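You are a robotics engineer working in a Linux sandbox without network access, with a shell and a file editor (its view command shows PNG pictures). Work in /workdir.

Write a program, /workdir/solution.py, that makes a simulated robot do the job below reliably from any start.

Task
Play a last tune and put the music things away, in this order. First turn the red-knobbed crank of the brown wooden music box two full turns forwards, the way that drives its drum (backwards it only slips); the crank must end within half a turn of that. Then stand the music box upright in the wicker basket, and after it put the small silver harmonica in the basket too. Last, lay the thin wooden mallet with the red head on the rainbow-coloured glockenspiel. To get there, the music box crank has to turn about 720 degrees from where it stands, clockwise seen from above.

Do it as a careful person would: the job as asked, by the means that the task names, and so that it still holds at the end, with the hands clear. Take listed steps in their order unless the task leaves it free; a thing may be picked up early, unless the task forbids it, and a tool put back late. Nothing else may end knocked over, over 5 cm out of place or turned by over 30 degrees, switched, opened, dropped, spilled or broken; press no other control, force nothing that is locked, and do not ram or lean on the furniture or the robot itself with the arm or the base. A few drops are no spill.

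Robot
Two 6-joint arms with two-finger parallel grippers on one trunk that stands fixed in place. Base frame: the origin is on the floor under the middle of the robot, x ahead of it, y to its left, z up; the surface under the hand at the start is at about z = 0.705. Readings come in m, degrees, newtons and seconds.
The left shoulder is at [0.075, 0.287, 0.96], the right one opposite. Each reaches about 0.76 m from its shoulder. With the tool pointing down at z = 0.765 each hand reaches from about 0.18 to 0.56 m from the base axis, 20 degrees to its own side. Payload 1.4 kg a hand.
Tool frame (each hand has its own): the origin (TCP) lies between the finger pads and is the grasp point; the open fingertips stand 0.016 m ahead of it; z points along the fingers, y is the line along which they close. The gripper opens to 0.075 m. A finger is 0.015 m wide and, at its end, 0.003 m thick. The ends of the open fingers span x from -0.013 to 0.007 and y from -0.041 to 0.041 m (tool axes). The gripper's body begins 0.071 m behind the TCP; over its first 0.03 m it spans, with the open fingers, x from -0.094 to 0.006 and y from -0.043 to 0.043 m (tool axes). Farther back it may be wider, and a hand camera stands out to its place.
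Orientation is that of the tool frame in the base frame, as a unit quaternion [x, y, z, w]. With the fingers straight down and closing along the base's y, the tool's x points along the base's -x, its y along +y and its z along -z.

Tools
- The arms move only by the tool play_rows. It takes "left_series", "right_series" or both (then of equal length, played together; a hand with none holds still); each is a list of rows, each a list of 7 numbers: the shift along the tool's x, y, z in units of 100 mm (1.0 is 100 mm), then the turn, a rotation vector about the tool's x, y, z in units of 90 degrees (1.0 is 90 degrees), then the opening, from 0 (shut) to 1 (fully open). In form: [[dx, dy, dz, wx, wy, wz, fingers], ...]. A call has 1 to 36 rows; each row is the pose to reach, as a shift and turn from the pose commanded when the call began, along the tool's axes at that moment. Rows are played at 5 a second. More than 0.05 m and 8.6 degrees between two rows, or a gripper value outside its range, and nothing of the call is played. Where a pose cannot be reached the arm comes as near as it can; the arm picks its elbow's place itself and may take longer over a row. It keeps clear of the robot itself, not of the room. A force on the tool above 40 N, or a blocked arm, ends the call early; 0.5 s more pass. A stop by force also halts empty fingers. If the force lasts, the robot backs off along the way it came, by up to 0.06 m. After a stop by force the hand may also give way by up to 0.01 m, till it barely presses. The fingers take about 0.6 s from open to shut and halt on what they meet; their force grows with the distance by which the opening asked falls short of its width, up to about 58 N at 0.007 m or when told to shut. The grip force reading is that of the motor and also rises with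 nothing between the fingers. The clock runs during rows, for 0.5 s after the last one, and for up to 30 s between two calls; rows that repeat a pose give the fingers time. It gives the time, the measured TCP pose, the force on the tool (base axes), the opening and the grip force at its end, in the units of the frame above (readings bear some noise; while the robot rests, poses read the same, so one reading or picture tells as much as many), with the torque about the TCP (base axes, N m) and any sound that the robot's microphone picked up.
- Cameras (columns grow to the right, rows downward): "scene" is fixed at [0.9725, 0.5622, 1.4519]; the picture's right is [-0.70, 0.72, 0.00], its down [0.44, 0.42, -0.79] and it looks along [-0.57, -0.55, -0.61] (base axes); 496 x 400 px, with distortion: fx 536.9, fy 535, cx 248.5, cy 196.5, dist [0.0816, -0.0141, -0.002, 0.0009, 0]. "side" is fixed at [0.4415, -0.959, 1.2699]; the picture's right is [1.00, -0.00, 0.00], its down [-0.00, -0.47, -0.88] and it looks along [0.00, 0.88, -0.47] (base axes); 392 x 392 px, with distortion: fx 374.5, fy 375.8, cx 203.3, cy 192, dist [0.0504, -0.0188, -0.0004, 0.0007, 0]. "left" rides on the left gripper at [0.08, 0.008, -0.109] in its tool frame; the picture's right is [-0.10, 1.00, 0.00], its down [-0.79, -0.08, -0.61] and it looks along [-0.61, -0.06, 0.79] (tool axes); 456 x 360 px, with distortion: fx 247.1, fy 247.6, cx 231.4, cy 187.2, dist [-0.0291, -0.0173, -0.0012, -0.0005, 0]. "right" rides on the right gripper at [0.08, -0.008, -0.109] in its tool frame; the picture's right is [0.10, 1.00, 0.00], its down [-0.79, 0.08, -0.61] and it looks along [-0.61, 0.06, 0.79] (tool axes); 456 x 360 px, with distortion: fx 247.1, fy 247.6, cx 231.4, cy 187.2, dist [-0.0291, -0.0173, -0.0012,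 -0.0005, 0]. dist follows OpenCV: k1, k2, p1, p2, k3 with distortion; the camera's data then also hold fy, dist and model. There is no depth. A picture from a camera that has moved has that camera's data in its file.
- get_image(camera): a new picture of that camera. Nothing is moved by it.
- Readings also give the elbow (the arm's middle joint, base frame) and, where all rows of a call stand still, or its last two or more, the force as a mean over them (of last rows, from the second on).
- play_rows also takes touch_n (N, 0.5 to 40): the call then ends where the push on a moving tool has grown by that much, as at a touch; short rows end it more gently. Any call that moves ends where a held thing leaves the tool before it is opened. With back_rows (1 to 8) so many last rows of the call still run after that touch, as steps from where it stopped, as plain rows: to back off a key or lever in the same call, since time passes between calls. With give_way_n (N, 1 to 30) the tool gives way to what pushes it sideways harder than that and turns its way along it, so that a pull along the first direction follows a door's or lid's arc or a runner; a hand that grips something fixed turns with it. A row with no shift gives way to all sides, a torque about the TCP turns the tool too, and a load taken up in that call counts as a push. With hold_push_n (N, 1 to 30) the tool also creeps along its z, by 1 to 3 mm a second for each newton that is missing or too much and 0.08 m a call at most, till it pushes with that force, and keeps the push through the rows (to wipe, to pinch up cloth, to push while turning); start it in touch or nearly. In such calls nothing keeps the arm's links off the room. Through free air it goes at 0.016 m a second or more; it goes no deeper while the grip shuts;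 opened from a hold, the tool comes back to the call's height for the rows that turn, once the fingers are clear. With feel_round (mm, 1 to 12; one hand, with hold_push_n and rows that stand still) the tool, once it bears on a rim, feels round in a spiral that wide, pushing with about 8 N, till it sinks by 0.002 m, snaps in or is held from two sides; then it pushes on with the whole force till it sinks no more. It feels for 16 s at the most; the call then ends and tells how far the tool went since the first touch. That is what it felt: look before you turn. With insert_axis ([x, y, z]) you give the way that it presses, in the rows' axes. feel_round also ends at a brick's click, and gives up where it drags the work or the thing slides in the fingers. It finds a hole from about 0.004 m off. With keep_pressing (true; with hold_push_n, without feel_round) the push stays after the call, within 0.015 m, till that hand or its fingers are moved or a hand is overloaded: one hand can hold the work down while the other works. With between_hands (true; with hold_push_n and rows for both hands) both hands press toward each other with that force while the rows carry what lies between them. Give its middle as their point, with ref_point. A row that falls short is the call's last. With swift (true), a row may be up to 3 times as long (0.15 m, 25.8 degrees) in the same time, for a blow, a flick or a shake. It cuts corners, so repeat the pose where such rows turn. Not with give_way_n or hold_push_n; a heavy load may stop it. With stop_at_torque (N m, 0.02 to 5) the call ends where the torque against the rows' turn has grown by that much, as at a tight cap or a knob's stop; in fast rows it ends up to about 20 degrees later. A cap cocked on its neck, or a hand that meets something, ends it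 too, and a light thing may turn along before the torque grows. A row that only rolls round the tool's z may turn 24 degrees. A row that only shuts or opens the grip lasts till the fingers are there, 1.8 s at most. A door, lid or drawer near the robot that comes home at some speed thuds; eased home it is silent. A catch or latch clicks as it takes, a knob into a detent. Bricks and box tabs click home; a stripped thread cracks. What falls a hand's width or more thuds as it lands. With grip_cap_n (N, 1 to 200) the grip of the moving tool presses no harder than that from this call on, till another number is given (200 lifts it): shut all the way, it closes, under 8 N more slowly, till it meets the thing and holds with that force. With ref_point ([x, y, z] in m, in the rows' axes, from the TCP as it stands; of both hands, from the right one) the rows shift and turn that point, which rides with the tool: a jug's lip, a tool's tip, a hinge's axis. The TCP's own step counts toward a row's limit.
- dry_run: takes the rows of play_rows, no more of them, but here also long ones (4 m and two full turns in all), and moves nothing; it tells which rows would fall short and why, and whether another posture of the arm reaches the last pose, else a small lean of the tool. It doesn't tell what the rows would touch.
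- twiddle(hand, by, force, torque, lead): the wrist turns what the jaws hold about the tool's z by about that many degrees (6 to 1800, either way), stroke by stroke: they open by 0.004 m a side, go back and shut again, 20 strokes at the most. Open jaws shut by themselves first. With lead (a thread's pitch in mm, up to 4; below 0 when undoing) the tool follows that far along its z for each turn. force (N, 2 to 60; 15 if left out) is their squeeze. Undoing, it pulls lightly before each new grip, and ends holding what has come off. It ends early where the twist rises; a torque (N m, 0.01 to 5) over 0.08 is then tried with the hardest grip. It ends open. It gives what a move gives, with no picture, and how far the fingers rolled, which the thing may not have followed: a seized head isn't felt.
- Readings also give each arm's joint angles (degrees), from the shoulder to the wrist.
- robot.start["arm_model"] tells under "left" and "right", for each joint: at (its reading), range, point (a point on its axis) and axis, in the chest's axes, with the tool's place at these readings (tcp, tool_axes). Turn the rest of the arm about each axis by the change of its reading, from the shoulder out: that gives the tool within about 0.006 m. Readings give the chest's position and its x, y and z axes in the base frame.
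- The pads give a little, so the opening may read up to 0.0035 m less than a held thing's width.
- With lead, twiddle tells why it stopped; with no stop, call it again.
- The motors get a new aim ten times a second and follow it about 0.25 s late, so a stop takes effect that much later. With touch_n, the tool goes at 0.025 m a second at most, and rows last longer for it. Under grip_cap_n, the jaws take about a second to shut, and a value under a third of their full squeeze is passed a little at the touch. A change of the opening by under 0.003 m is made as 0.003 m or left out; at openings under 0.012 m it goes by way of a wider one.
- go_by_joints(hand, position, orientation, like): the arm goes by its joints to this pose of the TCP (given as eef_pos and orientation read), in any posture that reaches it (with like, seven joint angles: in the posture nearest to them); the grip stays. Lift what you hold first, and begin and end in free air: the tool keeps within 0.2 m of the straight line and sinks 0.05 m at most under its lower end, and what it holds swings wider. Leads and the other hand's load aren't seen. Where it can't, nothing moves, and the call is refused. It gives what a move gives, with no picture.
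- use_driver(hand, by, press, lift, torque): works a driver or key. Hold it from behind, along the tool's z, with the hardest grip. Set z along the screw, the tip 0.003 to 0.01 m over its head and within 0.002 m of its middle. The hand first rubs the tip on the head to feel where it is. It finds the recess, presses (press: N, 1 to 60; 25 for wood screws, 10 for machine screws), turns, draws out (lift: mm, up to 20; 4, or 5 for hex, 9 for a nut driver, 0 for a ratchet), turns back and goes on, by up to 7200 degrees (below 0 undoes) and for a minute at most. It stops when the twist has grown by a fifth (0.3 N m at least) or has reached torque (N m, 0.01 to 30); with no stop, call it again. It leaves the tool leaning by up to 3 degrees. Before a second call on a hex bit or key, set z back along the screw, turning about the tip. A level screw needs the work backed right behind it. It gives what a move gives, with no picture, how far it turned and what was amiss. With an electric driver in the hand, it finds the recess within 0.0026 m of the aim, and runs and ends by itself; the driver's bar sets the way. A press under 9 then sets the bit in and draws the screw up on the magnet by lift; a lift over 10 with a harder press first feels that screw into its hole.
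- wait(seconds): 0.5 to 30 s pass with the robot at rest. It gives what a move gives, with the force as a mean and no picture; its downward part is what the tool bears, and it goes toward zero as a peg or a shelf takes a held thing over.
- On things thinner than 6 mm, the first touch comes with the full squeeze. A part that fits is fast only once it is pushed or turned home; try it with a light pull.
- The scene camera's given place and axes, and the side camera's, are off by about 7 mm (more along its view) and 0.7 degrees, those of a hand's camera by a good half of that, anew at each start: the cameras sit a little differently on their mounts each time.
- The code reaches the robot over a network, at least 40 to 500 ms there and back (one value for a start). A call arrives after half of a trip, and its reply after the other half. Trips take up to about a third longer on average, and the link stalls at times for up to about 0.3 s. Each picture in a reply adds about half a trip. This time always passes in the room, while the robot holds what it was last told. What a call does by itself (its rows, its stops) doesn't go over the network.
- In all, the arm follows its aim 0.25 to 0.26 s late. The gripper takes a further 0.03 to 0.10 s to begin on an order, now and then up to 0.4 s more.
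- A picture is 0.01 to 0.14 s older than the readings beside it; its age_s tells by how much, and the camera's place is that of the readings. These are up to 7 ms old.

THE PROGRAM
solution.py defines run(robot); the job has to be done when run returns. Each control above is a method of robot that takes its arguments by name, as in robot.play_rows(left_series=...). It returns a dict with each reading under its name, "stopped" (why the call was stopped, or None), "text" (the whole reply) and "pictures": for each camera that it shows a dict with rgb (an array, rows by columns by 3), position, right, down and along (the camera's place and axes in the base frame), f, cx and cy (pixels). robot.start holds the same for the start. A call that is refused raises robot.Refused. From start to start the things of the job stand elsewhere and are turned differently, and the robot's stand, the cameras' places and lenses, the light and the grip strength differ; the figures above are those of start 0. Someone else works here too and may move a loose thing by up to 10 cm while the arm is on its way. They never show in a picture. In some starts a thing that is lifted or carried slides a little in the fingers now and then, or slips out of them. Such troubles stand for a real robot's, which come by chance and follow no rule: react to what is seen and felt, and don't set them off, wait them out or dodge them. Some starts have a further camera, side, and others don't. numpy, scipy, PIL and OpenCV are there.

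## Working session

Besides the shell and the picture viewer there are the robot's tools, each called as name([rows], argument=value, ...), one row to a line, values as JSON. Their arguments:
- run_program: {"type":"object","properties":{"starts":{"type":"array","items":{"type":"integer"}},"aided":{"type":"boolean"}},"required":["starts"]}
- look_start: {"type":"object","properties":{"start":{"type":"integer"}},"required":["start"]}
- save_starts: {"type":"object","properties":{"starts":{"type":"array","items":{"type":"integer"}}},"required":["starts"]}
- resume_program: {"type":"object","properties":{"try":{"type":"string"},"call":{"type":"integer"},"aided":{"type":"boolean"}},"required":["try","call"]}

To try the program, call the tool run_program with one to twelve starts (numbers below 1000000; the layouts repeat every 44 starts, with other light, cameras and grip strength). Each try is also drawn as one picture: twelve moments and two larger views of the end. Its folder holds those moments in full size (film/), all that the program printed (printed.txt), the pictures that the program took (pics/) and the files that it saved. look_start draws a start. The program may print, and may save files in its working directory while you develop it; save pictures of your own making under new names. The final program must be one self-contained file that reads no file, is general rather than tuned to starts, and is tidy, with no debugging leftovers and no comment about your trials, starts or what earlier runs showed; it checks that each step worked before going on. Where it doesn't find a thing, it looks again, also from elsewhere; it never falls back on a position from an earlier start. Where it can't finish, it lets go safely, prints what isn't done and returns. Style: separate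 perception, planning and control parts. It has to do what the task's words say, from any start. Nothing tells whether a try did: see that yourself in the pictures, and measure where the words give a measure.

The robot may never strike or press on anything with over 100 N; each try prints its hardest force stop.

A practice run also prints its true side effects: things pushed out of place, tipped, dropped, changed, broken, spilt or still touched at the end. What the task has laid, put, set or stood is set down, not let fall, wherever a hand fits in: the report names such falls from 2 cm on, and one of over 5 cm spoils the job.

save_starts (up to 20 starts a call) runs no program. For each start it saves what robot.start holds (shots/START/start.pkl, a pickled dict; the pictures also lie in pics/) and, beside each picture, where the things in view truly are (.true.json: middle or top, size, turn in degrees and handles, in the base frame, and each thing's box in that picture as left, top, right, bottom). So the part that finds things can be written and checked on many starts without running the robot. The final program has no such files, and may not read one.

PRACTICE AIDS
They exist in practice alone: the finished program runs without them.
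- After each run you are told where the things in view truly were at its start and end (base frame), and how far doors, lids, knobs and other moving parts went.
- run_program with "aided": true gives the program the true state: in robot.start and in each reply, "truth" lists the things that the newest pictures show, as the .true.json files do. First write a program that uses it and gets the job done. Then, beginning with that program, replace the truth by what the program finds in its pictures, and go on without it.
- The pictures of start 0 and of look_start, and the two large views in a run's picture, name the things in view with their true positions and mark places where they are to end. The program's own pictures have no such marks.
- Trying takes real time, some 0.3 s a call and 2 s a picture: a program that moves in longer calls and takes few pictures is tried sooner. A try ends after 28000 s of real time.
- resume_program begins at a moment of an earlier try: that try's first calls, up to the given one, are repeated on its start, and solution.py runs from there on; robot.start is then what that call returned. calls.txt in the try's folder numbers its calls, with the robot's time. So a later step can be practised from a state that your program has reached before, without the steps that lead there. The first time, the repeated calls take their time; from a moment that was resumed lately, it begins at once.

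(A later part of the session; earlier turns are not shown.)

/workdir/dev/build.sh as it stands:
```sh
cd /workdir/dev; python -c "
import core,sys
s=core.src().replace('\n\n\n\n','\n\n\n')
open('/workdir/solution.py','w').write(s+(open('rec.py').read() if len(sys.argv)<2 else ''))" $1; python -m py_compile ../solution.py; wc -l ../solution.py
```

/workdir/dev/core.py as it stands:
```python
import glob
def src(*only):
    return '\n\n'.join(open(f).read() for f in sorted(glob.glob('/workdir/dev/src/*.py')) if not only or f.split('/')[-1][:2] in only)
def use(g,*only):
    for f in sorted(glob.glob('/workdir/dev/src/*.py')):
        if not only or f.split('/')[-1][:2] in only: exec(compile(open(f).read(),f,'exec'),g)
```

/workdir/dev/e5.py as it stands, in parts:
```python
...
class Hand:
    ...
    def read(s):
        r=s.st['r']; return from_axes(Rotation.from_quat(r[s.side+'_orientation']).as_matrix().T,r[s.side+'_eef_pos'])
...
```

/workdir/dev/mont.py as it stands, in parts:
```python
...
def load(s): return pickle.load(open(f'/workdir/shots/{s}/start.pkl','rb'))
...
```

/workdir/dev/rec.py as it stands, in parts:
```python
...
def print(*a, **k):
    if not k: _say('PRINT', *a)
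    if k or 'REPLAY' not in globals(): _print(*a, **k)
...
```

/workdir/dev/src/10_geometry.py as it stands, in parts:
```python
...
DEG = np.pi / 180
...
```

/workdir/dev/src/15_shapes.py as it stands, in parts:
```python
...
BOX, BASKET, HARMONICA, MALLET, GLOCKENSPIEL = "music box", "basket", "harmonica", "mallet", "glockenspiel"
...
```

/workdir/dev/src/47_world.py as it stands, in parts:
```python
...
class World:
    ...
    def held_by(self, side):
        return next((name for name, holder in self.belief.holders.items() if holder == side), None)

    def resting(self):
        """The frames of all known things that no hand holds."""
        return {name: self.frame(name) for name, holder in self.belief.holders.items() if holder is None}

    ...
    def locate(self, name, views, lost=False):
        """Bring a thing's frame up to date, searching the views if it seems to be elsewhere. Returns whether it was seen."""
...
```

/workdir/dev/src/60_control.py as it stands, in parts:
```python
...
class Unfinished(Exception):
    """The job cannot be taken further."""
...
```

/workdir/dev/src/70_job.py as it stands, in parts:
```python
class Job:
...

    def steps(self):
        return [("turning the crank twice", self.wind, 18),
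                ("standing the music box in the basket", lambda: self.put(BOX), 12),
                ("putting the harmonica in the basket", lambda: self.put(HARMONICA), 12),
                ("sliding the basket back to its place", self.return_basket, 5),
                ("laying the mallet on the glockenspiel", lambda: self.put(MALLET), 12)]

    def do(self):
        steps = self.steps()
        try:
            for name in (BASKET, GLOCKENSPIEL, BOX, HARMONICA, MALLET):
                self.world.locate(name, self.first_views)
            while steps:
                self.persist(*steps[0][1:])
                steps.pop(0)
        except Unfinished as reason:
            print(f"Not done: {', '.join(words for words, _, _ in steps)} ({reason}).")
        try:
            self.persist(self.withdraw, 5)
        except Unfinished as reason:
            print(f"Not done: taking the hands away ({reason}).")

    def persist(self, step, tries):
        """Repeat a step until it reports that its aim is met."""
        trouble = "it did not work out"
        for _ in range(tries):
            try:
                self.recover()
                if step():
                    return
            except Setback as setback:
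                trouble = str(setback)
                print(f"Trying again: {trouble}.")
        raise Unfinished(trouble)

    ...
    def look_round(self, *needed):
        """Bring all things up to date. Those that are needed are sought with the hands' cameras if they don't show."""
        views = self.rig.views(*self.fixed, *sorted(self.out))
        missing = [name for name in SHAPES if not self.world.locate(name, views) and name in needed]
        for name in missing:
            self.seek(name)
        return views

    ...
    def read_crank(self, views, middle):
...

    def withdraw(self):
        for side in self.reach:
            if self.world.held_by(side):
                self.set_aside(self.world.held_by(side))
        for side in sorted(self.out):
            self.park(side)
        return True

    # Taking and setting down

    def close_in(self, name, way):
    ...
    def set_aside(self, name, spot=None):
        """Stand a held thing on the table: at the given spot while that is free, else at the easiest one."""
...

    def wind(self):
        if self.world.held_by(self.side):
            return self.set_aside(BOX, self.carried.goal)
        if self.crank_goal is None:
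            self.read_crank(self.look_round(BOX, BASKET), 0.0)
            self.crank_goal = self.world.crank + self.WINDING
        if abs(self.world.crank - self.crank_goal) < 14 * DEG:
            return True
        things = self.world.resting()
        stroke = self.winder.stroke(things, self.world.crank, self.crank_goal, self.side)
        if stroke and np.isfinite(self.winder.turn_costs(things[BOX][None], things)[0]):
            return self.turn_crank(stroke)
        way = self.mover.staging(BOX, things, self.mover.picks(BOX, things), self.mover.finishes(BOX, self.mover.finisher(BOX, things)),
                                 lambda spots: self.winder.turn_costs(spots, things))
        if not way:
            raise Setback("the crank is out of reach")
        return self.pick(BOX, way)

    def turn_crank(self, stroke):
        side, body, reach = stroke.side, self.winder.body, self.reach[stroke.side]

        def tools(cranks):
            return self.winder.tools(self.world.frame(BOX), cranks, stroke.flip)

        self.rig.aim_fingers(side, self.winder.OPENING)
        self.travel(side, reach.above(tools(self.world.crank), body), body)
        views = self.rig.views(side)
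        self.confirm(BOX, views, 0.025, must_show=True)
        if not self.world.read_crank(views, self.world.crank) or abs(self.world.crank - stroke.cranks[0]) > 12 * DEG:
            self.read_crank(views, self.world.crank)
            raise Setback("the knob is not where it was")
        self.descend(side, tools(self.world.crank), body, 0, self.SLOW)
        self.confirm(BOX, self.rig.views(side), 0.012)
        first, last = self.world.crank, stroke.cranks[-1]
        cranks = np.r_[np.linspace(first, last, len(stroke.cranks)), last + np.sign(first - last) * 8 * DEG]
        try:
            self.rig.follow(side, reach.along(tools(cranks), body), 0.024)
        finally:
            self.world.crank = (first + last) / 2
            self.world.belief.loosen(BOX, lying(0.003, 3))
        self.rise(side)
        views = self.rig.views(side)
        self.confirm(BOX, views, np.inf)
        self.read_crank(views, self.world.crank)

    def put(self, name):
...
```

run_program(starts=[40,2,3,4,6,7,8,12], aided=true)

```text
start 40: the program ran to its end; ended at 555 s after 277 calls; force stops 0; side effects: none; picture: runs/013_start40/film.png
truly, at the start (base frame, m): music box crank middle [0.599, -0.062, 0.812], turned to -0.0 degrees (shut 0.0, open 360.0); music box middle [0.61, -0.12, 0.744], turned 90.0 degrees; basket top [0.796, 0.203, 0.713], turned -176.0 degrees; harmonica middle [0.513, 0.059, 0.715], turned 140.0 degrees; wicker basket middle [0.796, 0.203, 0.77], turned -176.0 degrees; glockenspiel mallet middle [0.408, -0.275, 0.713], turned -167.0 degrees; toy glockenspiel middle [0.63, -0.34, 0.718], turned -90.0 degrees; music box drum middle [0.599, -0.127, 0.769], turned to 0.0 degrees (shut 0.0, open 360.0)
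truly, at the end (base frame, m): music box crank middle [0.873, 0.23, 0.82], turned to 716.7 degrees (shut 0.0, open 360.0); music box middle [0.816, 0.214, 0.752], turned 3.0 degrees; harmonica middle [0.703, 0.202, 0.723], turned -85.0 degrees; wicker basket middle [0.797, 0.201, 0.77], turned -176.0 degrees; glockenspiel mallet middle [0.635, -0.321, 0.738], turned -90.0 degrees; toy glockenspiel middle [0.63, -0.34, 0.718], turned -90.0 degrees
truly, parts that move: music box crank turns from 0 (shut) to 360 (open) degrees: -0 at the start, -0 to 717.1 on the way, 716.7 at the end; music box drum turns from 0 (shut) to 360 (open) degrees: 0 at the start, 0 to 39.9 on the way, 39.9 at the end; left birch drawer slides from 0 (shut) to 304 (open) mm: 0 at the start, 0 to 0 on the way, 0 at the end; shape sorter lid turns from 0 (shut) to 115 (open) degrees: -0 at the start, -0 to -0 on the way, -0 at the end; small spray bottle trigger turns from 0 (shut) to 20 (open) degrees: -0 at the start, -0 to -0 on the way, -0 at the end
Trying again: the harmonica is not where it was.

start 2: the program ran to its end; ended at 334 s after 166 calls; force stops 0; side effects: none; picture: runs/013_start2/film.png
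truly, at the start (base frame, m): music box crank middle [0.45, 0.228, 0.812], turned to -0.0 degrees (shut 0.0, open 360.0); music box middle [0.463, 0.17, 0.744], turned 92.0 degrees; basket top [0.6, 0.435, 0.713], turned 0.0 degrees; harmonica middle [0.375, 0.489, 0.715], turned 78.0 degrees; wicker basket middle [0.6, 0.435, 0.77], turned 0.0 degrees; glockenspiel mallet middle [0.421, -0.153, 0.713], turned -74.0 degrees; toy glockenspiel middle [0.56, -0.105, 0.718], turned -90.0 degrees; middle birch drawer middle [0.481, -0.328, 0.591], slid to 0.0 (shut 0.0, open 0.304); music box drum middle [0.452, 0.163, 0.769], turned to 0.0 degrees (shut 0.0, open 360.0); green hexagon block middle [0.708, -0.164, 0.724], turned -39.0 degrees; yellow triangle block middle [0.735, -0.108, 0.724], turned -56.0 degrees; blue cylinder block middle [0.708, -0.058, 0.724], turned -73.0 degrees
truly, at the end (base frame, m): music box crank middle [0.597, 0.461, 0.82], turned to 716.5 degrees (shut 0.0, open 360.0); music box middle [0.539, 0.448, 0.752], turned 0.0 degrees; basket top [0.6, 0.435, 0.713], turned 0.0 degrees; harmonica middle [0.686, 0.401, 0.723], turned 16.0 degrees; wicker basket middle [0.6, 0.435, 0.77], turned 0.0 degrees; glockenspiel mallet middle [0.561, -0.087, 0.738], turned -90.0 degrees; toy glockenspiel middle [0.56, -0.105, 0.718], turned -90.0 degrees; music box drum middle [0.532, 0.459, 0.777], turned to 39.9 degrees (shut 0.0, open 360.0)
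truly, parts that move: music box crank turns from 0 (shut) to 360 (open) degrees: -0 at the start, -1.5 to 717.5 on the way, 716.5 at the end; middle birch drawer slides from 0 (shut) to 304 (open) mm: 0 at the start, 0 to 0 on the way, 0 at the end; music box drum turns from 0 (shut) to 360 (open) degrees: 0 at the start, 0 to 39.9 on the way, 39.9 at the end; left birch drawer slides from 0 (shut) to 304 (open) mm: 0 at the start, 0 to 0 on the way, 0 at the end; top grey drawer slides from 0 (shut) to 296 (open) mm: 0 at the start, 0 to 0 on the way, 0 at the end; shape sorter lid turns from 0 (shut) to 115 (open) degrees: -0 at the start, -0 to -0 on the way, -0 at the end
Trying again: the music box is not where it was.

start 3: the program ran to its end; ended at 238 s after 132 calls; force stops 0; side effects: none; picture: runs/013_start3/film.png
truly, at the start (base frame, m): music box crank middle [0.426, -0.11, 0.812], turned to -0.0 degrees (shut 0.0, open 360.0); music box middle [0.473, -0.074, 0.744], turned -153.0 degrees; basket top [0.645, 0.257, 0.713], turned 71.0 degrees; harmonica middle [0.347, 0.292, 0.715], turned -154.0 degrees; wicker basket middle [0.645, 0.257, 0.77], turned 71.0 degrees; glockenspiel mallet middle [0.289, -0.16, 0.713], turned 92.0 degrees; toy glockenspiel middle [0.493, -0.281, 0.718], turned -73.0 degrees; music box drum middle [0.484, -0.081, 0.769], turned to 0.0 degrees (shut 0.0, open 360.0)
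truly, at the end (base frame, m): music box crank middle [0.546, 0.2, 0.82], turned to 725.2 degrees (shut 0.0, open 360.0); music box middle [0.604, 0.188, 0.752], turned 160.0 degrees; basket top [0.645, 0.257, 0.713], turned 71.0 degrees; harmonica middle [0.657, 0.333, 0.723], turned 70.0 degrees; wicker basket middle [0.645, 0.257, 0.77], turned 71.0 degrees; glockenspiel mallet middle [0.488, -0.263, 0.738], turned -73.0 degrees; toy glockenspiel middle [0.494, -0.28, 0.718], turned -73.0 degrees
truly, parts that move: music box crank turns from 0 (shut) to 360 (open) degrees: -0 at the start, -0 to 726.3 on the way, 725.2 at the end; music box drum turns from 0 (shut) to 360 (open) degrees: 0 at the start, 0 to 40.4 on the way, 40.4 at the end; left birch drawer slides from 0 (shut) to 304 (open) mm: 0 at the start, 0 to 0 on the way, 0 at the end; middle birch drawer slides from 0 (shut) to 304 (open) mm: 0 at the start, 0 to 0 on the way, 0 at the end; shape sorter lid turns from 0 (shut) to 115 (open) degrees: -0 at the start, -0 to -0 on the way, -0 at the end; top grey drawer slides from 0 (shut) to 296 (open) mm: 0 at the start, 0 to 0 on the way, 0 at the end

start 4: the program ran to its end; ended at 257 s after 134 calls; force stops 0; side effects: none; picture: runs/013_start4/film.png
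truly, at the start (base frame, m): music box crank middle [0.526, -0.048, 0.812], turned to -0.0 degrees (shut 0.0, open 360.0); music box middle [0.549, 0.007, 0.744], turned -124.0 degrees; basket top [0.578, 0.318, 0.713], turned -8.0 degrees; harmonica middle [0.332, 0.255, 0.715], turned -94.0 degrees; wicker basket middle [0.578, 0.318, 0.77], turned -8.0 degrees; glockenspiel mallet middle [0.415, -0.162, 0.713], turned 82.0 degrees; toy glockenspiel middle [0.573, -0.208, 0.718], turned 83.0 degrees; middle birch drawer middle [0.481, -0.378, 0.591], slid to 0.0 (shut 0.0, open 0.304); green hexagon block middle [0.708, -0.261, 0.724], turned -39.0 degrees; music box drum middle [0.562, 0.007, 0.769], turned to 0.0 degrees (shut 0.0, open 360.0); blue cylinder block middle [0.708, -0.155, 0.724], turned -73.0 degrees; yellow triangle block middle [0.735, -0.205, 0.724], turned -56.0 degrees; red cube block middle [0.73, -0.102, 0.721], turned -90.0 degrees; blue stacking ring middle [0.685, -0.032, 0.714], turned -90.0 degrees
truly, at the end (base frame, m): music box crank middle [0.582, 0.36, 0.82], turned to 727.6 degrees (shut 0.0, open 360.0); music box middle [0.523, 0.361, 0.752], turned -7.0 degrees; basket top [0.578, 0.318, 0.713], turned -8.0 degrees; harmonica middle [0.613, 0.285, 0.723], turned 10.0 degrees; wicker basket middle [0.578, 0.318, 0.77], turned -8.0 degrees; glockenspiel mallet middle [0.57, -0.192, 0.738], turned -97.0 degrees; toy glockenspiel middle [0.573, -0.208, 0.718], turned 83.0 degrees; music box drum middle [0.518, 0.372, 0.777], turned to 40.5 degrees (shut 0.0, open 360.0)
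truly, parts that move: music box crank turns from 0 (shut) to 360 (open) degrees: -0 at the start, -0 to 728.7 on the way, 727.6 at the end; middle birch drawer slides from 0 (shut) to 304 (open) mm: 0 at the start, 0 to 0 on the way, 0 at the end; music box drum turns from 0 (shut) to 360 (open) degrees: 0 at the start, 0 to 40.5 on the way, 40.5 at the end; left birch drawer slides from 0 (shut) to 304 (open) mm: 0 at the start, 0 to 0 on the way, 0 at the end; shape sorter lid turns from 0 (shut) to 115 (open) degrees: -0 at the start, -0 to -0 on the way, -0 at the end; top grey drawer slides from 0 (shut) to 296 (open) mm: 0 at the start, 0 to 0 on the way, 0 at the end; middle grey drawer slides from 0 (shut) to 296 (open) mm: 0 at the start, 0 to 0 on the way, 0 at the end

start 6: the program ran to its end; ended at 245 s after 131 calls; force stops 0; side effects: none; picture: runs/013_start6/film.png
truly, at the start (base frame, m): music box crank middle [0.554, 0.003, 0.812], turned to -0.0 degrees (shut 0.0, open 360.0); music box middle [0.495, -0.002, 0.744], turned -6.0 degrees; basket top [0.589, 0.358, 0.713], turned -80.0 degrees; harmonica middle [0.301, 0.409, 0.715], turned -96.0 degrees; wicker basket middle [0.589, 0.358, 0.77], turned -80.0 degrees; glockenspiel mallet middle [0.31, -0.006, 0.713], turned -109.0 degrees; toy glockenspiel middle [0.517, -0.262, 0.718], turned -68.0 degrees; music box drum middle [0.489, 0.01, 0.769], turned to 0.0 degrees (shut 0.0, open 360.0)
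truly, at the end (base frame, m): music box crank middle [0.584, 0.241, 0.82], turned to 719.9 degrees (shut 0.0, open 360.0); music box middle [0.563, 0.296, 0.752], turned -79.0 degrees; basket top [0.589, 0.358, 0.713], turned -80.0 degrees; harmonica middle [0.611, 0.422, 0.723], turned -62.0 degrees; wicker basket middle [0.589, 0.358, 0.77], turned -80.0 degrees; glockenspiel mallet middle [0.511, -0.242, 0.738], turned -70.0 degrees; toy glockenspiel middle [0.517, -0.262, 0.718], turned -68.0 degrees
truly, parts that move: music box crank turns from 0 (shut) to 360 (open) degrees: -0 at the start, -0 to 719.9 on the way, 719.9 at the end; music box drum turns from 0 (shut) to 360 (open) degrees: 0 at the start, 0 to 40 on the way, 40 at the end; left birch drawer slides from 0 (shut) to 304 (open) mm: 0 at the start, 0 to 0 on the way, 0 at the end; shape sorter lid turns from 0 (shut) to 115 (open) degrees: -0 at the start, -0 to -0 on the way, -0 at the end; top grey drawer slides from 0 (shut) to 296 (open) mm: 0 at the start, 0 to 0 on the way, 0 at the end; middle grey drawer slides from 0 (shut) to 296 (open) mm: 0 at the start, 0 to 0 on the way, 0 at the end; middle birch drawer slides from 0 (shut) to 304 (open) mm: 0 at the start, 0 to 0 on the way, 0 at the end

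start 7: the program ran to its end; ended at 310 s after 159 calls; force stops 0; side effects: none; picture: runs/013_start7/film.png
truly, at the start (base frame, m): music box crank middle [0.433, -0.29, 0.812], turned to -0.0 degrees (shut 0.0, open 360.0); music box middle [0.46, -0.237, 0.744], turned -127.0 degrees; basket top [0.585, 0.253, 0.713], turned -15.0 degrees; harmonica middle [0.266, -0.02, 0.715], turned 159.0 degrees; wicker basket middle [0.585, 0.253, 0.77], turned -15.0 degrees; glockenspiel mallet middle [0.272, -0.329, 0.713], turned 134.0 degrees; toy glockenspiel middle [0.444, -0.452, 0.718], turned -81.0 degrees; music box drum middle [0.473, -0.238, 0.769], turned to 0.0 degrees (shut 0.0, open 360.0); blue stacking ring middle [0.585, -0.207, 0.714], turned -90.0 degrees; middle birch drawer middle [0.381, -0.278, 0.591], slid to 0.0 (shut 0.0, open 0.304); blue cylinder block middle [0.608, -0.33, 0.724], turned -73.0 degrees
truly, at the end (base frame, m): music box crank middle [0.508, 0.336, 0.82], turned to 727.9 degrees (shut 0.0, open 360.0); music box middle [0.501, 0.278, 0.752], turned 76.0 degrees; basket top [0.585, 0.253, 0.713], turned -15.0 degrees; harmonica middle [0.642, 0.208, 0.723], turned -76.0 degrees; wicker basket middle [0.585, 0.253, 0.77], turned -15.0 degrees; glockenspiel mallet middle [0.446, -0.469, 0.738], turned 99.0 degrees; toy glockenspiel middle [0.444, -0.452, 0.718], turned -81.0 degrees
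truly, parts that move: music box crank turns from 0 (shut) to 360 (open) degrees: -0 at the start, -0 to 727.9 on the way, 727.9 at the end; music box drum turns from 0 (shut) to 360 (open) degrees: 0 at the start, 0 to 40.4 on the way, 40.4 at the end; middle birch drawer slides from 0 (shut) to 304 (open) mm: 0 at the start, 0 to 0 on the way, 0 at the end; shape sorter lid turns from 0 (shut) to 115 (open) degrees: -0 at the start, -0 to -0 on the way, -0 at the end; left birch drawer slides from 0 (shut) to 304 (open) mm: 0 at the start, 0 to 0 on the way, 0 at the end; right birch drawer slides from 0 (shut) to 304 (open) mm: 0 at the start, 0 to 0 on the way, 0 at the end; small spray bottle trigger turns from 0 (shut) to 20 (open) degrees: -0 at the start, -0 to -0 on the way, -0 at the end

start 8: the program ran to its end; ended at 278 s after 104 calls; force stops 0; side effects: basket was pushed out of place; music box was let fall 3 cm into its place; picture: runs/013_start8/film.png
truly, at the start (base frame, m): music box crank middle [0.534, -0.102, 0.812], turned to -0.0 degrees (shut 0.0, open 360.0); music box middle [0.569, -0.15, 0.744], turned 115.0 degrees; basket top [0.686, 0.213, 0.713], turned -75.0 degrees; harmonica middle [0.366, 0.143, 0.715], turned -80.0 degrees; wicker basket middle [0.686, 0.213, 0.77], turned -75.0 degrees; glockenspiel mallet middle [0.421, -0.248, 0.713], turned -82.0 degrees; toy glockenspiel middle [0.562, -0.426, 0.718], turned -66.0 degrees; music box drum middle [0.562, -0.161, 0.769], turned to 0.0 degrees (shut 0.0, open 360.0)
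truly, at the end (base frame, m): music box crank middle [0.52, -0.105, 0.812], turned to 673.7 degrees (shut 0.0, open 360.0); music box middle [0.571, -0.135, 0.744], turned 116.0 degrees; basket top [0.59, 0.187, 0.713], turned -75.0 degrees; harmonica middle [0.366, 0.143, 0.715], turned -80.0 degrees; wicker basket middle [0.59, 0.187, 0.77], turned -75.0 degrees; glockenspiel mallet middle [0.421, -0.248, 0.713], turned -82.0 degrees; toy glockenspiel middle [0.562, -0.426, 0.718], turned -66.0 degrees
truly, parts that move: music box crank turns from 0 (shut) to 360 (open) degrees: -0 at the start, -0 to 712.1 on the way, 673.7 at the end; music box drum turns from 0 (shut) to 360 (open) degrees: 0 at the start, 0 to 39.8 on the way, 39.8 at the end; middle birch drawer slides from 0 (shut) to 304 (open) mm: 0 at the start, 0 to 0 on the way, 0 at the end; left birch drawer slides from 0 (shut) to 304 (open) mm: 0 at the start, 0 to 0 on the way, 0 at the end
Trying again: the right arm was stopped in row 7 (right hand): the held thing left the tool; the commanded pose is now the measured one.
Trying again: the music box left the fingers.
Trying again: no hand can take the music box to the basket.
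Trying again: no hand can take the music box to the basket.
Trying again: no hand can take the music box to the basket.
Trying again: no hand can take the music box to the basket.
Trying again: no hand can take the music box to the basket.
Trying again: no hand can take the music box to the basket.
Trying again: no hand can take the music box to the basket.
Trying again: no hand can take the music box to the basket.
Trying again: no hand can take the music box to the basket.
Not done: standing the music box in the basket, putting the harmonica in the basket, sliding the basket back to its place, laying the mallet on the glockenspiel (no hand can take the music box to the basket).

start 12: the program ran to its end; ended at 328 s after 185 calls; force stops 0; side effects: none; picture: runs/013_start12/film.png
truly, at the start (base frame, m): music box crank middle [0.47, 0.005, 0.812], turned to -0.0 degrees (shut 0.0, open 360.0); music box middle [0.478, -0.054, 0.744], turned 87.0 degrees; basket top [0.676, 0.225, 0.713], turned -18.0 degrees; harmonica middle [0.318, 0.188, 0.715], turned -115.0 degrees; wicker basket middle [0.676, 0.225, 0.77], turned -18.0 degrees; glockenspiel mallet middle [0.414, -0.384, 0.713], turned 44.0 degrees; toy glockenspiel middle [0.584, -0.34, 0.718], turned -90.0 degrees; music box drum middle [0.467, -0.061, 0.769], turned to 0.0 degrees (shut 0.0, open 360.0)
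truly, at the end (base frame, m): music box crank middle [0.576, 0.257, 0.82], turned to 714.1 degrees (shut 0.0, open 360.0); music box middle [0.636, 0.254, 0.752], turned 164.0 degrees; harmonica middle [0.772, 0.206, 0.723], turned -167.0 degrees; wicker basket middle [0.686, 0.227, 0.77], turned -17.0 degrees; glockenspiel mallet middle [0.583, -0.324, 0.738], turned -90.0 degrees; toy glockenspiel middle [0.584, -0.34, 0.718], turned -90.0 degrees
truly, parts that move: music box crank turns from 0 (shut) to 360 (open) degrees: -0 at the start, -6.9 to 718.6 on the way, 714.1 at the end; music box drum turns from 0 (shut) to 360 (open) degrees: 0 at the start, 0 to 39.9 on the way, 39.9 at the end; left birch drawer slides from 0 (shut) to 304 (open) mm: 0 at the start, 0 to 0 on the way, 0 at the end; middle birch drawer slides from 0 (shut) to 304 (open) mm: 0 at the start, 0 to 0 on the way, 0 at the end; top grey drawer slides from 0 (shut) to 296 (open) mm: 0 at the start, 0 to 0 on the way, 0 at the end; shape sorter lid turns from 0 (shut) to 115 (open) degrees: -0 at the start, -0 to -0 on the way, -0 at the end
Trying again: the music box is not where it was.
```

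```bash
cd /workdir; awk '$1>=38 && $1<=76' runs/013_start8/trace.txt | grep -v -E "locate (glock|malle|harmo)" | cut -c1-170
```

```text
 38 locate music ok (0.567 -0.148 0.705 115) sc 0.81/1.0 si 0.51/0.2 ri 0.71/0.7 true (0.568 -0.151 116) 
 38 locate baske ok (0.684 0.221 0.704 104) sc 0.86/1.0 si 0.78/0.7 ri 0.00/0.0 true (0.686 0.213 -75) 
 38 read_crank True -710 true 711.6 
 38 basket_aid basket left g[27] cost 0.3 (0.578 0.194 0.704 104) [9s]
 39 follow r to (0.200 -0.560 1.000 120) lean 0 el 83 off [-2, 0, 0] F [2, -3, 1] w 0.0750 
 40 follow l to (0.571 0.194 0.892 104) lean 11 el 38 off [1, -1, 0] F [-14, 4, -3] w 0.0561 
 41 locate baske UNSEEN (0.684 0.221 0.704 105) le 0.86/0.3 true (0.686 0.213 -75) 
 43 locate baske ok (0.685 0.221 0.704 104) le 0.86/0.3 sc 0.90/0.9 si 0.82/0.7 true (0.686 0.213 -75) 
 44 follow l to (0.572 0.194 0.862 104) lean 9 el 39 off [0, 1, 9] F [-2, 0, 2] w 0.0561 
 45 locate baske UNSEEN (0.685 0.221 0.704 105) le 0.82/0.2 true (0.686 0.213 -75) 
 47 locate baske ok (0.685 0.221 0.704 105) le 0.79/0.2 sc 0.87/0.9 si 0.79/0.6 true (0.686 0.213 -75) 
 48 follow l to (0.572 0.193 0.826 104) lean 7 el 40 off [-1, 1, -3] F [3, -1, 0] w 0.0561 
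 49 locate baske UNSEEN (0.685 0.221 0.704 105) le 0.84/0.1 true (0.686 0.213 -75) 
 51 locate baske ok (0.685 0.221 0.705 105) le 0.85/0.1 sc 0.85/0.8 si 0.88/0.5 true (0.686 0.213 -75) 
 52 follow l to (0.573 0.193 0.826 105) lean 7 el 37 off [-1, 1, 0] F [-7, 3, -1] w 0.0561 
 53 fingers left ask 0.0000 got 0.0081 
 54 follow l to (0.468 0.165 0.823 105) lean 0 el 74 off [18, 2, 1] F [11, -3, 1] w 0.0084 
 55 follow l to (0.468 0.165 0.823 105) lean 0 el 74 off [15, 2, 1] F [4, 0, -2] w 0.0086 
 56 follow l to (0.468 0.165 0.823 105) lean 0 el 73 off [5, 0, 2] F [-3, 3, 0] w 0.0092 
 57 follow l to (0.468 0.165 0.823 105) lean 0 el 74 off [3, 0, 1] F [5, 0, 1] w 0.0095 
 58 follow l to (0.471 0.165 0.823 105) lean 1 el 74 off [1, 1, 0] F [-5, 3, 1] w 0.0095 
 59 fingers left ask 0.0560 got 0.0563 
 60 follow l to (0.470 0.165 0.887 105) lean 1 el 65 off [-1, 1, -2] F [1, 1, -2] w 0.0563 
 63 locate music ok (0.568 -0.148 0.705 116) sc 0.77/1.0 si 0.55/0.5 le 0.00/0.0 true (0.568 -0.151 116) 
 63 locate baske ok (0.588 0.195 0.704 105) sc 0.82/0.9 si 0.80/0.9 le 0.70/0.1 true (0.590 0.187 -75) 
 66 locate music ok (0.568 -0.149 0.705 116) sc 0.78/1.0 si 0.54/0.5 le 0.00/0.0 true (0.568 -0.151 116) 
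 66 locate baske ok (0.588 0.196 0.704 105) sc 0.82/0.9 si 0.80/0.9 le 0.78/0.1 true (0.590 0.187 -75) 
 66 read_crank True -711 true 711.6 
 66 basket_aid None 
 66 transfer music box right g[0] cost 4.3 (0.417 -0.027 0.705 96) 
 67 follow l to (0.200 0.560 1.000 -120) lean 0 el 84 off [-3, 0, -1] F [3, 4, 1] w 0.0750 
 68 follow r to (0.544 -0.131 0.889 -63) lean 10 el 37 off [2, 0, 1] F [1, 1, 1] w 0.0519 
 69 locate music ok (0.568 -0.148 0.705 116) ri 0.90/0.7 true (0.568 -0.151 116) 
 70 follow r to (0.545 -0.130 0.814 -64) lean 10 el 45 off [-1, 0, -1] F [1, 0, 1] w 0.0519 
 71 locate music ok (0.567 -0.148 0.705 115) ri 0.79/0.8 true (0.568 -0.151 116) 
 72 follow r to (0.544 -0.130 0.779 -64) lean 10 el 50 off [-1, -1, 0] F [-1, 0, 2] w 0.0519 
 73 locate music ok (0.566 -0.148 0.705 116) ri 0.71/0.7 true (0.568 -0.151 116) 
 74 fingers right ask 0.0000 got 0.0297 
 75 PRINT Trying again: the right arm was stopped in row 7 (right hand): the held thing left the tool; the commanded pose is now the measured one.
 75 PRINT Trying again: the music box left the fingers.
 76 fingers right ask 0.0160 got 0.0161 
```

View /workdir/runs/013_start8/film.png

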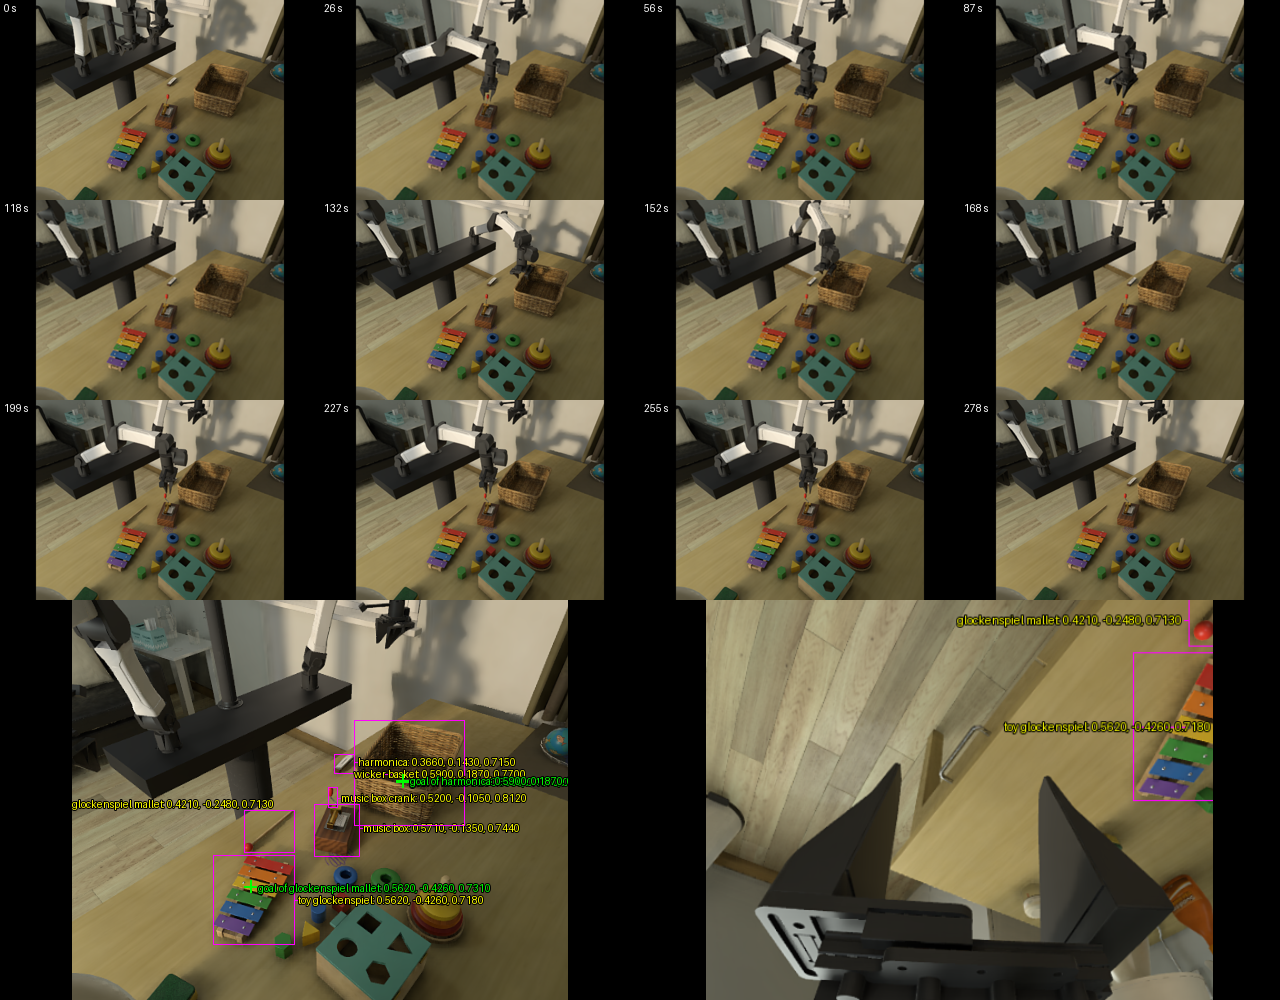

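```bash
cd /workdir; python - <<'E'
import pickle,numpy as np
st,L=pickle.load(open('runs/013_start8/log.pkl','rb'))
for i in (73,74,75):
    k,a,o=L[i]
    if k=='play_rows': print(i+1,len(a.get('right_series',[])),np.round(a['right_series'][-1],2),o['time'],o['right_eef_pos'],o['right_gripper_width'],o['right_grasp_force'],o['right_wrist_force'],o['stopped'],[l for l in o['text'].split('\n') if 'sound' in l or 'hear' in l or 'thud' in l])
print(L[74][2]['text'][:500])
E
grep -h -B1 -E "left the tool|left the fingers" runs/01*/trace.txt | cut -c1-150; awk '$1>=77 && $1<=80' runs/013_start8/trace.txt | cut -c1-170
```

```text
74 3 [0. 0. 0. 0. 0. 0. 0.] 182.1 [0.5463, -0.1242, 0.779] 0.0297 50.2 [-2.0, -1.7, 2.3] None []
75 12 [-0.26 -0.13 -2.03  0.15  0.02 -0.02  0.  ] 184.6 [0.5562, -0.1219, 0.8823] 0.0 38.7 [-1.3, 0.1, -0.2] stopped in row 7 (right hand): the held thing left the tool; the commanded pose is now the measured one []
76 3 [0.   0.   0.   0.   0.   0.   0.21] 186.2 [0.5564, -0.1223, 0.8822] 0.0161 0.0 [2.6, 1.3, 1.1] None []
time: 184.6
left_eef_pos: [0.2034, 0.5597, 0.9968]
left_orientation: [-0.52, 0.854, -0.003, 0.006]
left_wrist_force: [0.0, -0.3, 0.9]
left_wrist_torque: [0.01, 0.02, -0.02]
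left_gripper_width: 0.075
left_grasp_force: 0.0
left_joint angles: [-61.6, 14.9, 0.0, 83.8, 80.9, 89.3, 1.1]
left_elbow: [0.102, 0.3771, 1.2149]
right_eef_pos: [0.5562, -0.1219, 0.8823]
right_orientation: [0.837, -0.539, -0.023, -0.086]
right_wrist_force: [-1.3, 0.1, -0.2]
right_wrist_torque: [0.02, 0.02, 0.03]
right_gripper_
 91 fingers left ask 0.0000 got 0.0273 
 92 PRINT Trying again: the left arm was stopped: stopped in row 9 (left hand): the held thing left the tool; the commanded pose is now the measured o
 92 PRINT Trying again: the harmonica left the fingers.
--
104 fingers left ask 0.0000 got 0.0274 
105 PRINT Trying again: the left arm was stopped in row 10 (left hand): the held thing left the tool; the commanded pose is now the measured one.
105 PRINT Trying again: the harmonica left the fingers.
--
 32 fingers right ask 0.0000 got 0.0301 
 33 PRINT Trying again: the right arm was stopped in row 10 (right hand): the held thing left the tool; the commanded pose is now the measured one.
 33 PRINT Trying again: the music box left the fingers.
--
 74 fingers right ask 0.0000 got 0.0297 
 75 PRINT Trying again: the right arm was stopped in row 7 (right hand): the held thing left the tool; the commanded pose is now the measured one.
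 75 PRINT Trying again: the music box left the fingers.
 79 locate music ok (0.569 -0.133 0.705 115) sc 0.73/1.0 si 0.00/0.0 ri 0.81/0.8 true (0.571 -0.135 116) 
 79 locate baske ok (0.588 0.195 0.704 105) sc 0.84/1.0 si 0.80/0.9 ri 0.78/0.4 true (0.590 0.187 -75) 
 79 locate harmo ok (0.364 0.148 0.706 -79) sc 0.00/0.0 si 0.84/0.8 ri 0.00/0.0 true (0.366 0.143 -80) 
 79 locate malle ok (0.417 -0.247 0.705 -82) sc 0.62/0.7 si 0.00/0.0 ri 0.62/0.3 +18 true (0.421 -0.248 -82) 
 79 locate glock ok (0.559 -0.426 0.706 -66) sc 0.92/1.0 si 0.00/0.0 ri 0.00/0.0 true (0.562 -0.426 -66) 
 79 read_crank True -670 true 673.7 
 79 basket_aid None [8s]
 79 transfer None 
 79 PRINT Trying again: no hand can take the music box to the basket.
```

```bash
cd /workdir/dev; python - <<'E'
p='src/70_job.py';s=open(p).read()
s=s.replace('''    def wind(self):
''','''    def wind(self, leeway=14 * DEG):
''').replace("self.crank_goal) < 14 * DEG:","self.crank_goal) < leeway:")
s=s.replace('''            self.read_crank(views, self.world.crank)
        things = self.world.resting()
        if host''','''            self.read_crank(views, self.world.crank)
            if not self.wind(24 * DEG):
                return False
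        things = self.world.resting()
        if host''')
a=s.index("    def do(self):");b=s.index("    def persist")
s=s[:a]+'''    def do(self):
        for name in (BASKET, GLOCKENSPIEL, BOX, HARMONICA, MALLET):
            self.world.locate(name, self.first_views)
        stuck = None
        for words, step, tries, tidying in self.steps():
            try:
                if stuck and not tidying:
                    raise Unfinished(f"it has to wait for {stuck}")
                self.persist(step, tries)
            except Unfinished as reason:
                print(f"Not done: {words} ({reason}).")
                stuck = stuck or not tidying and words

'''+s[b:]
a=s.index("    def steps(self):");b=s.index("    def do(self):")
s=s[:a]+'''    def steps(self):
        """Each step in words, its method, how often that may be called, and whether it only tidies up."""
        return [("turning the crank twice", self.wind, 18, False),
                ("standing the music box in the basket", lambda: self.put(BOX), 18, False),
                ("putting the harmonica in the basket", lambda: self.put(HARMONICA), 14, False),
                ("sliding the basket back to its place", self.return_basket, 6, True),
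                ("laying the mallet on the glockenspiel", lambda: self.put(MALLET), 14, False),
                ("taking the hands away", self.withdraw, 5, True)]

'''+s[b:]
s=s.replace('''    def withdraw(self):
        for side in self.reach:
            if self.world.held_by(side):
                self.set_aside(self.world.held_by(side))
        for side in sorted(self.out):''','''    def free_hands(self):
        for side in self.reach:
            if self.world.held_by(side):
                self.set_aside(self.world.held_by(side))

    def withdraw(self):
        self.free_hands()
        for side in sorted(self.out):''')
s=s.replace('''            return True
        self.look_round(BASKET)
        for share''','''            return True
        self.free_hands()
        self.look_round(BASKET)
        for share''')
open(p,'w').write(s)
E
bash build.sh
```

```text
1881 ../solution.py
```

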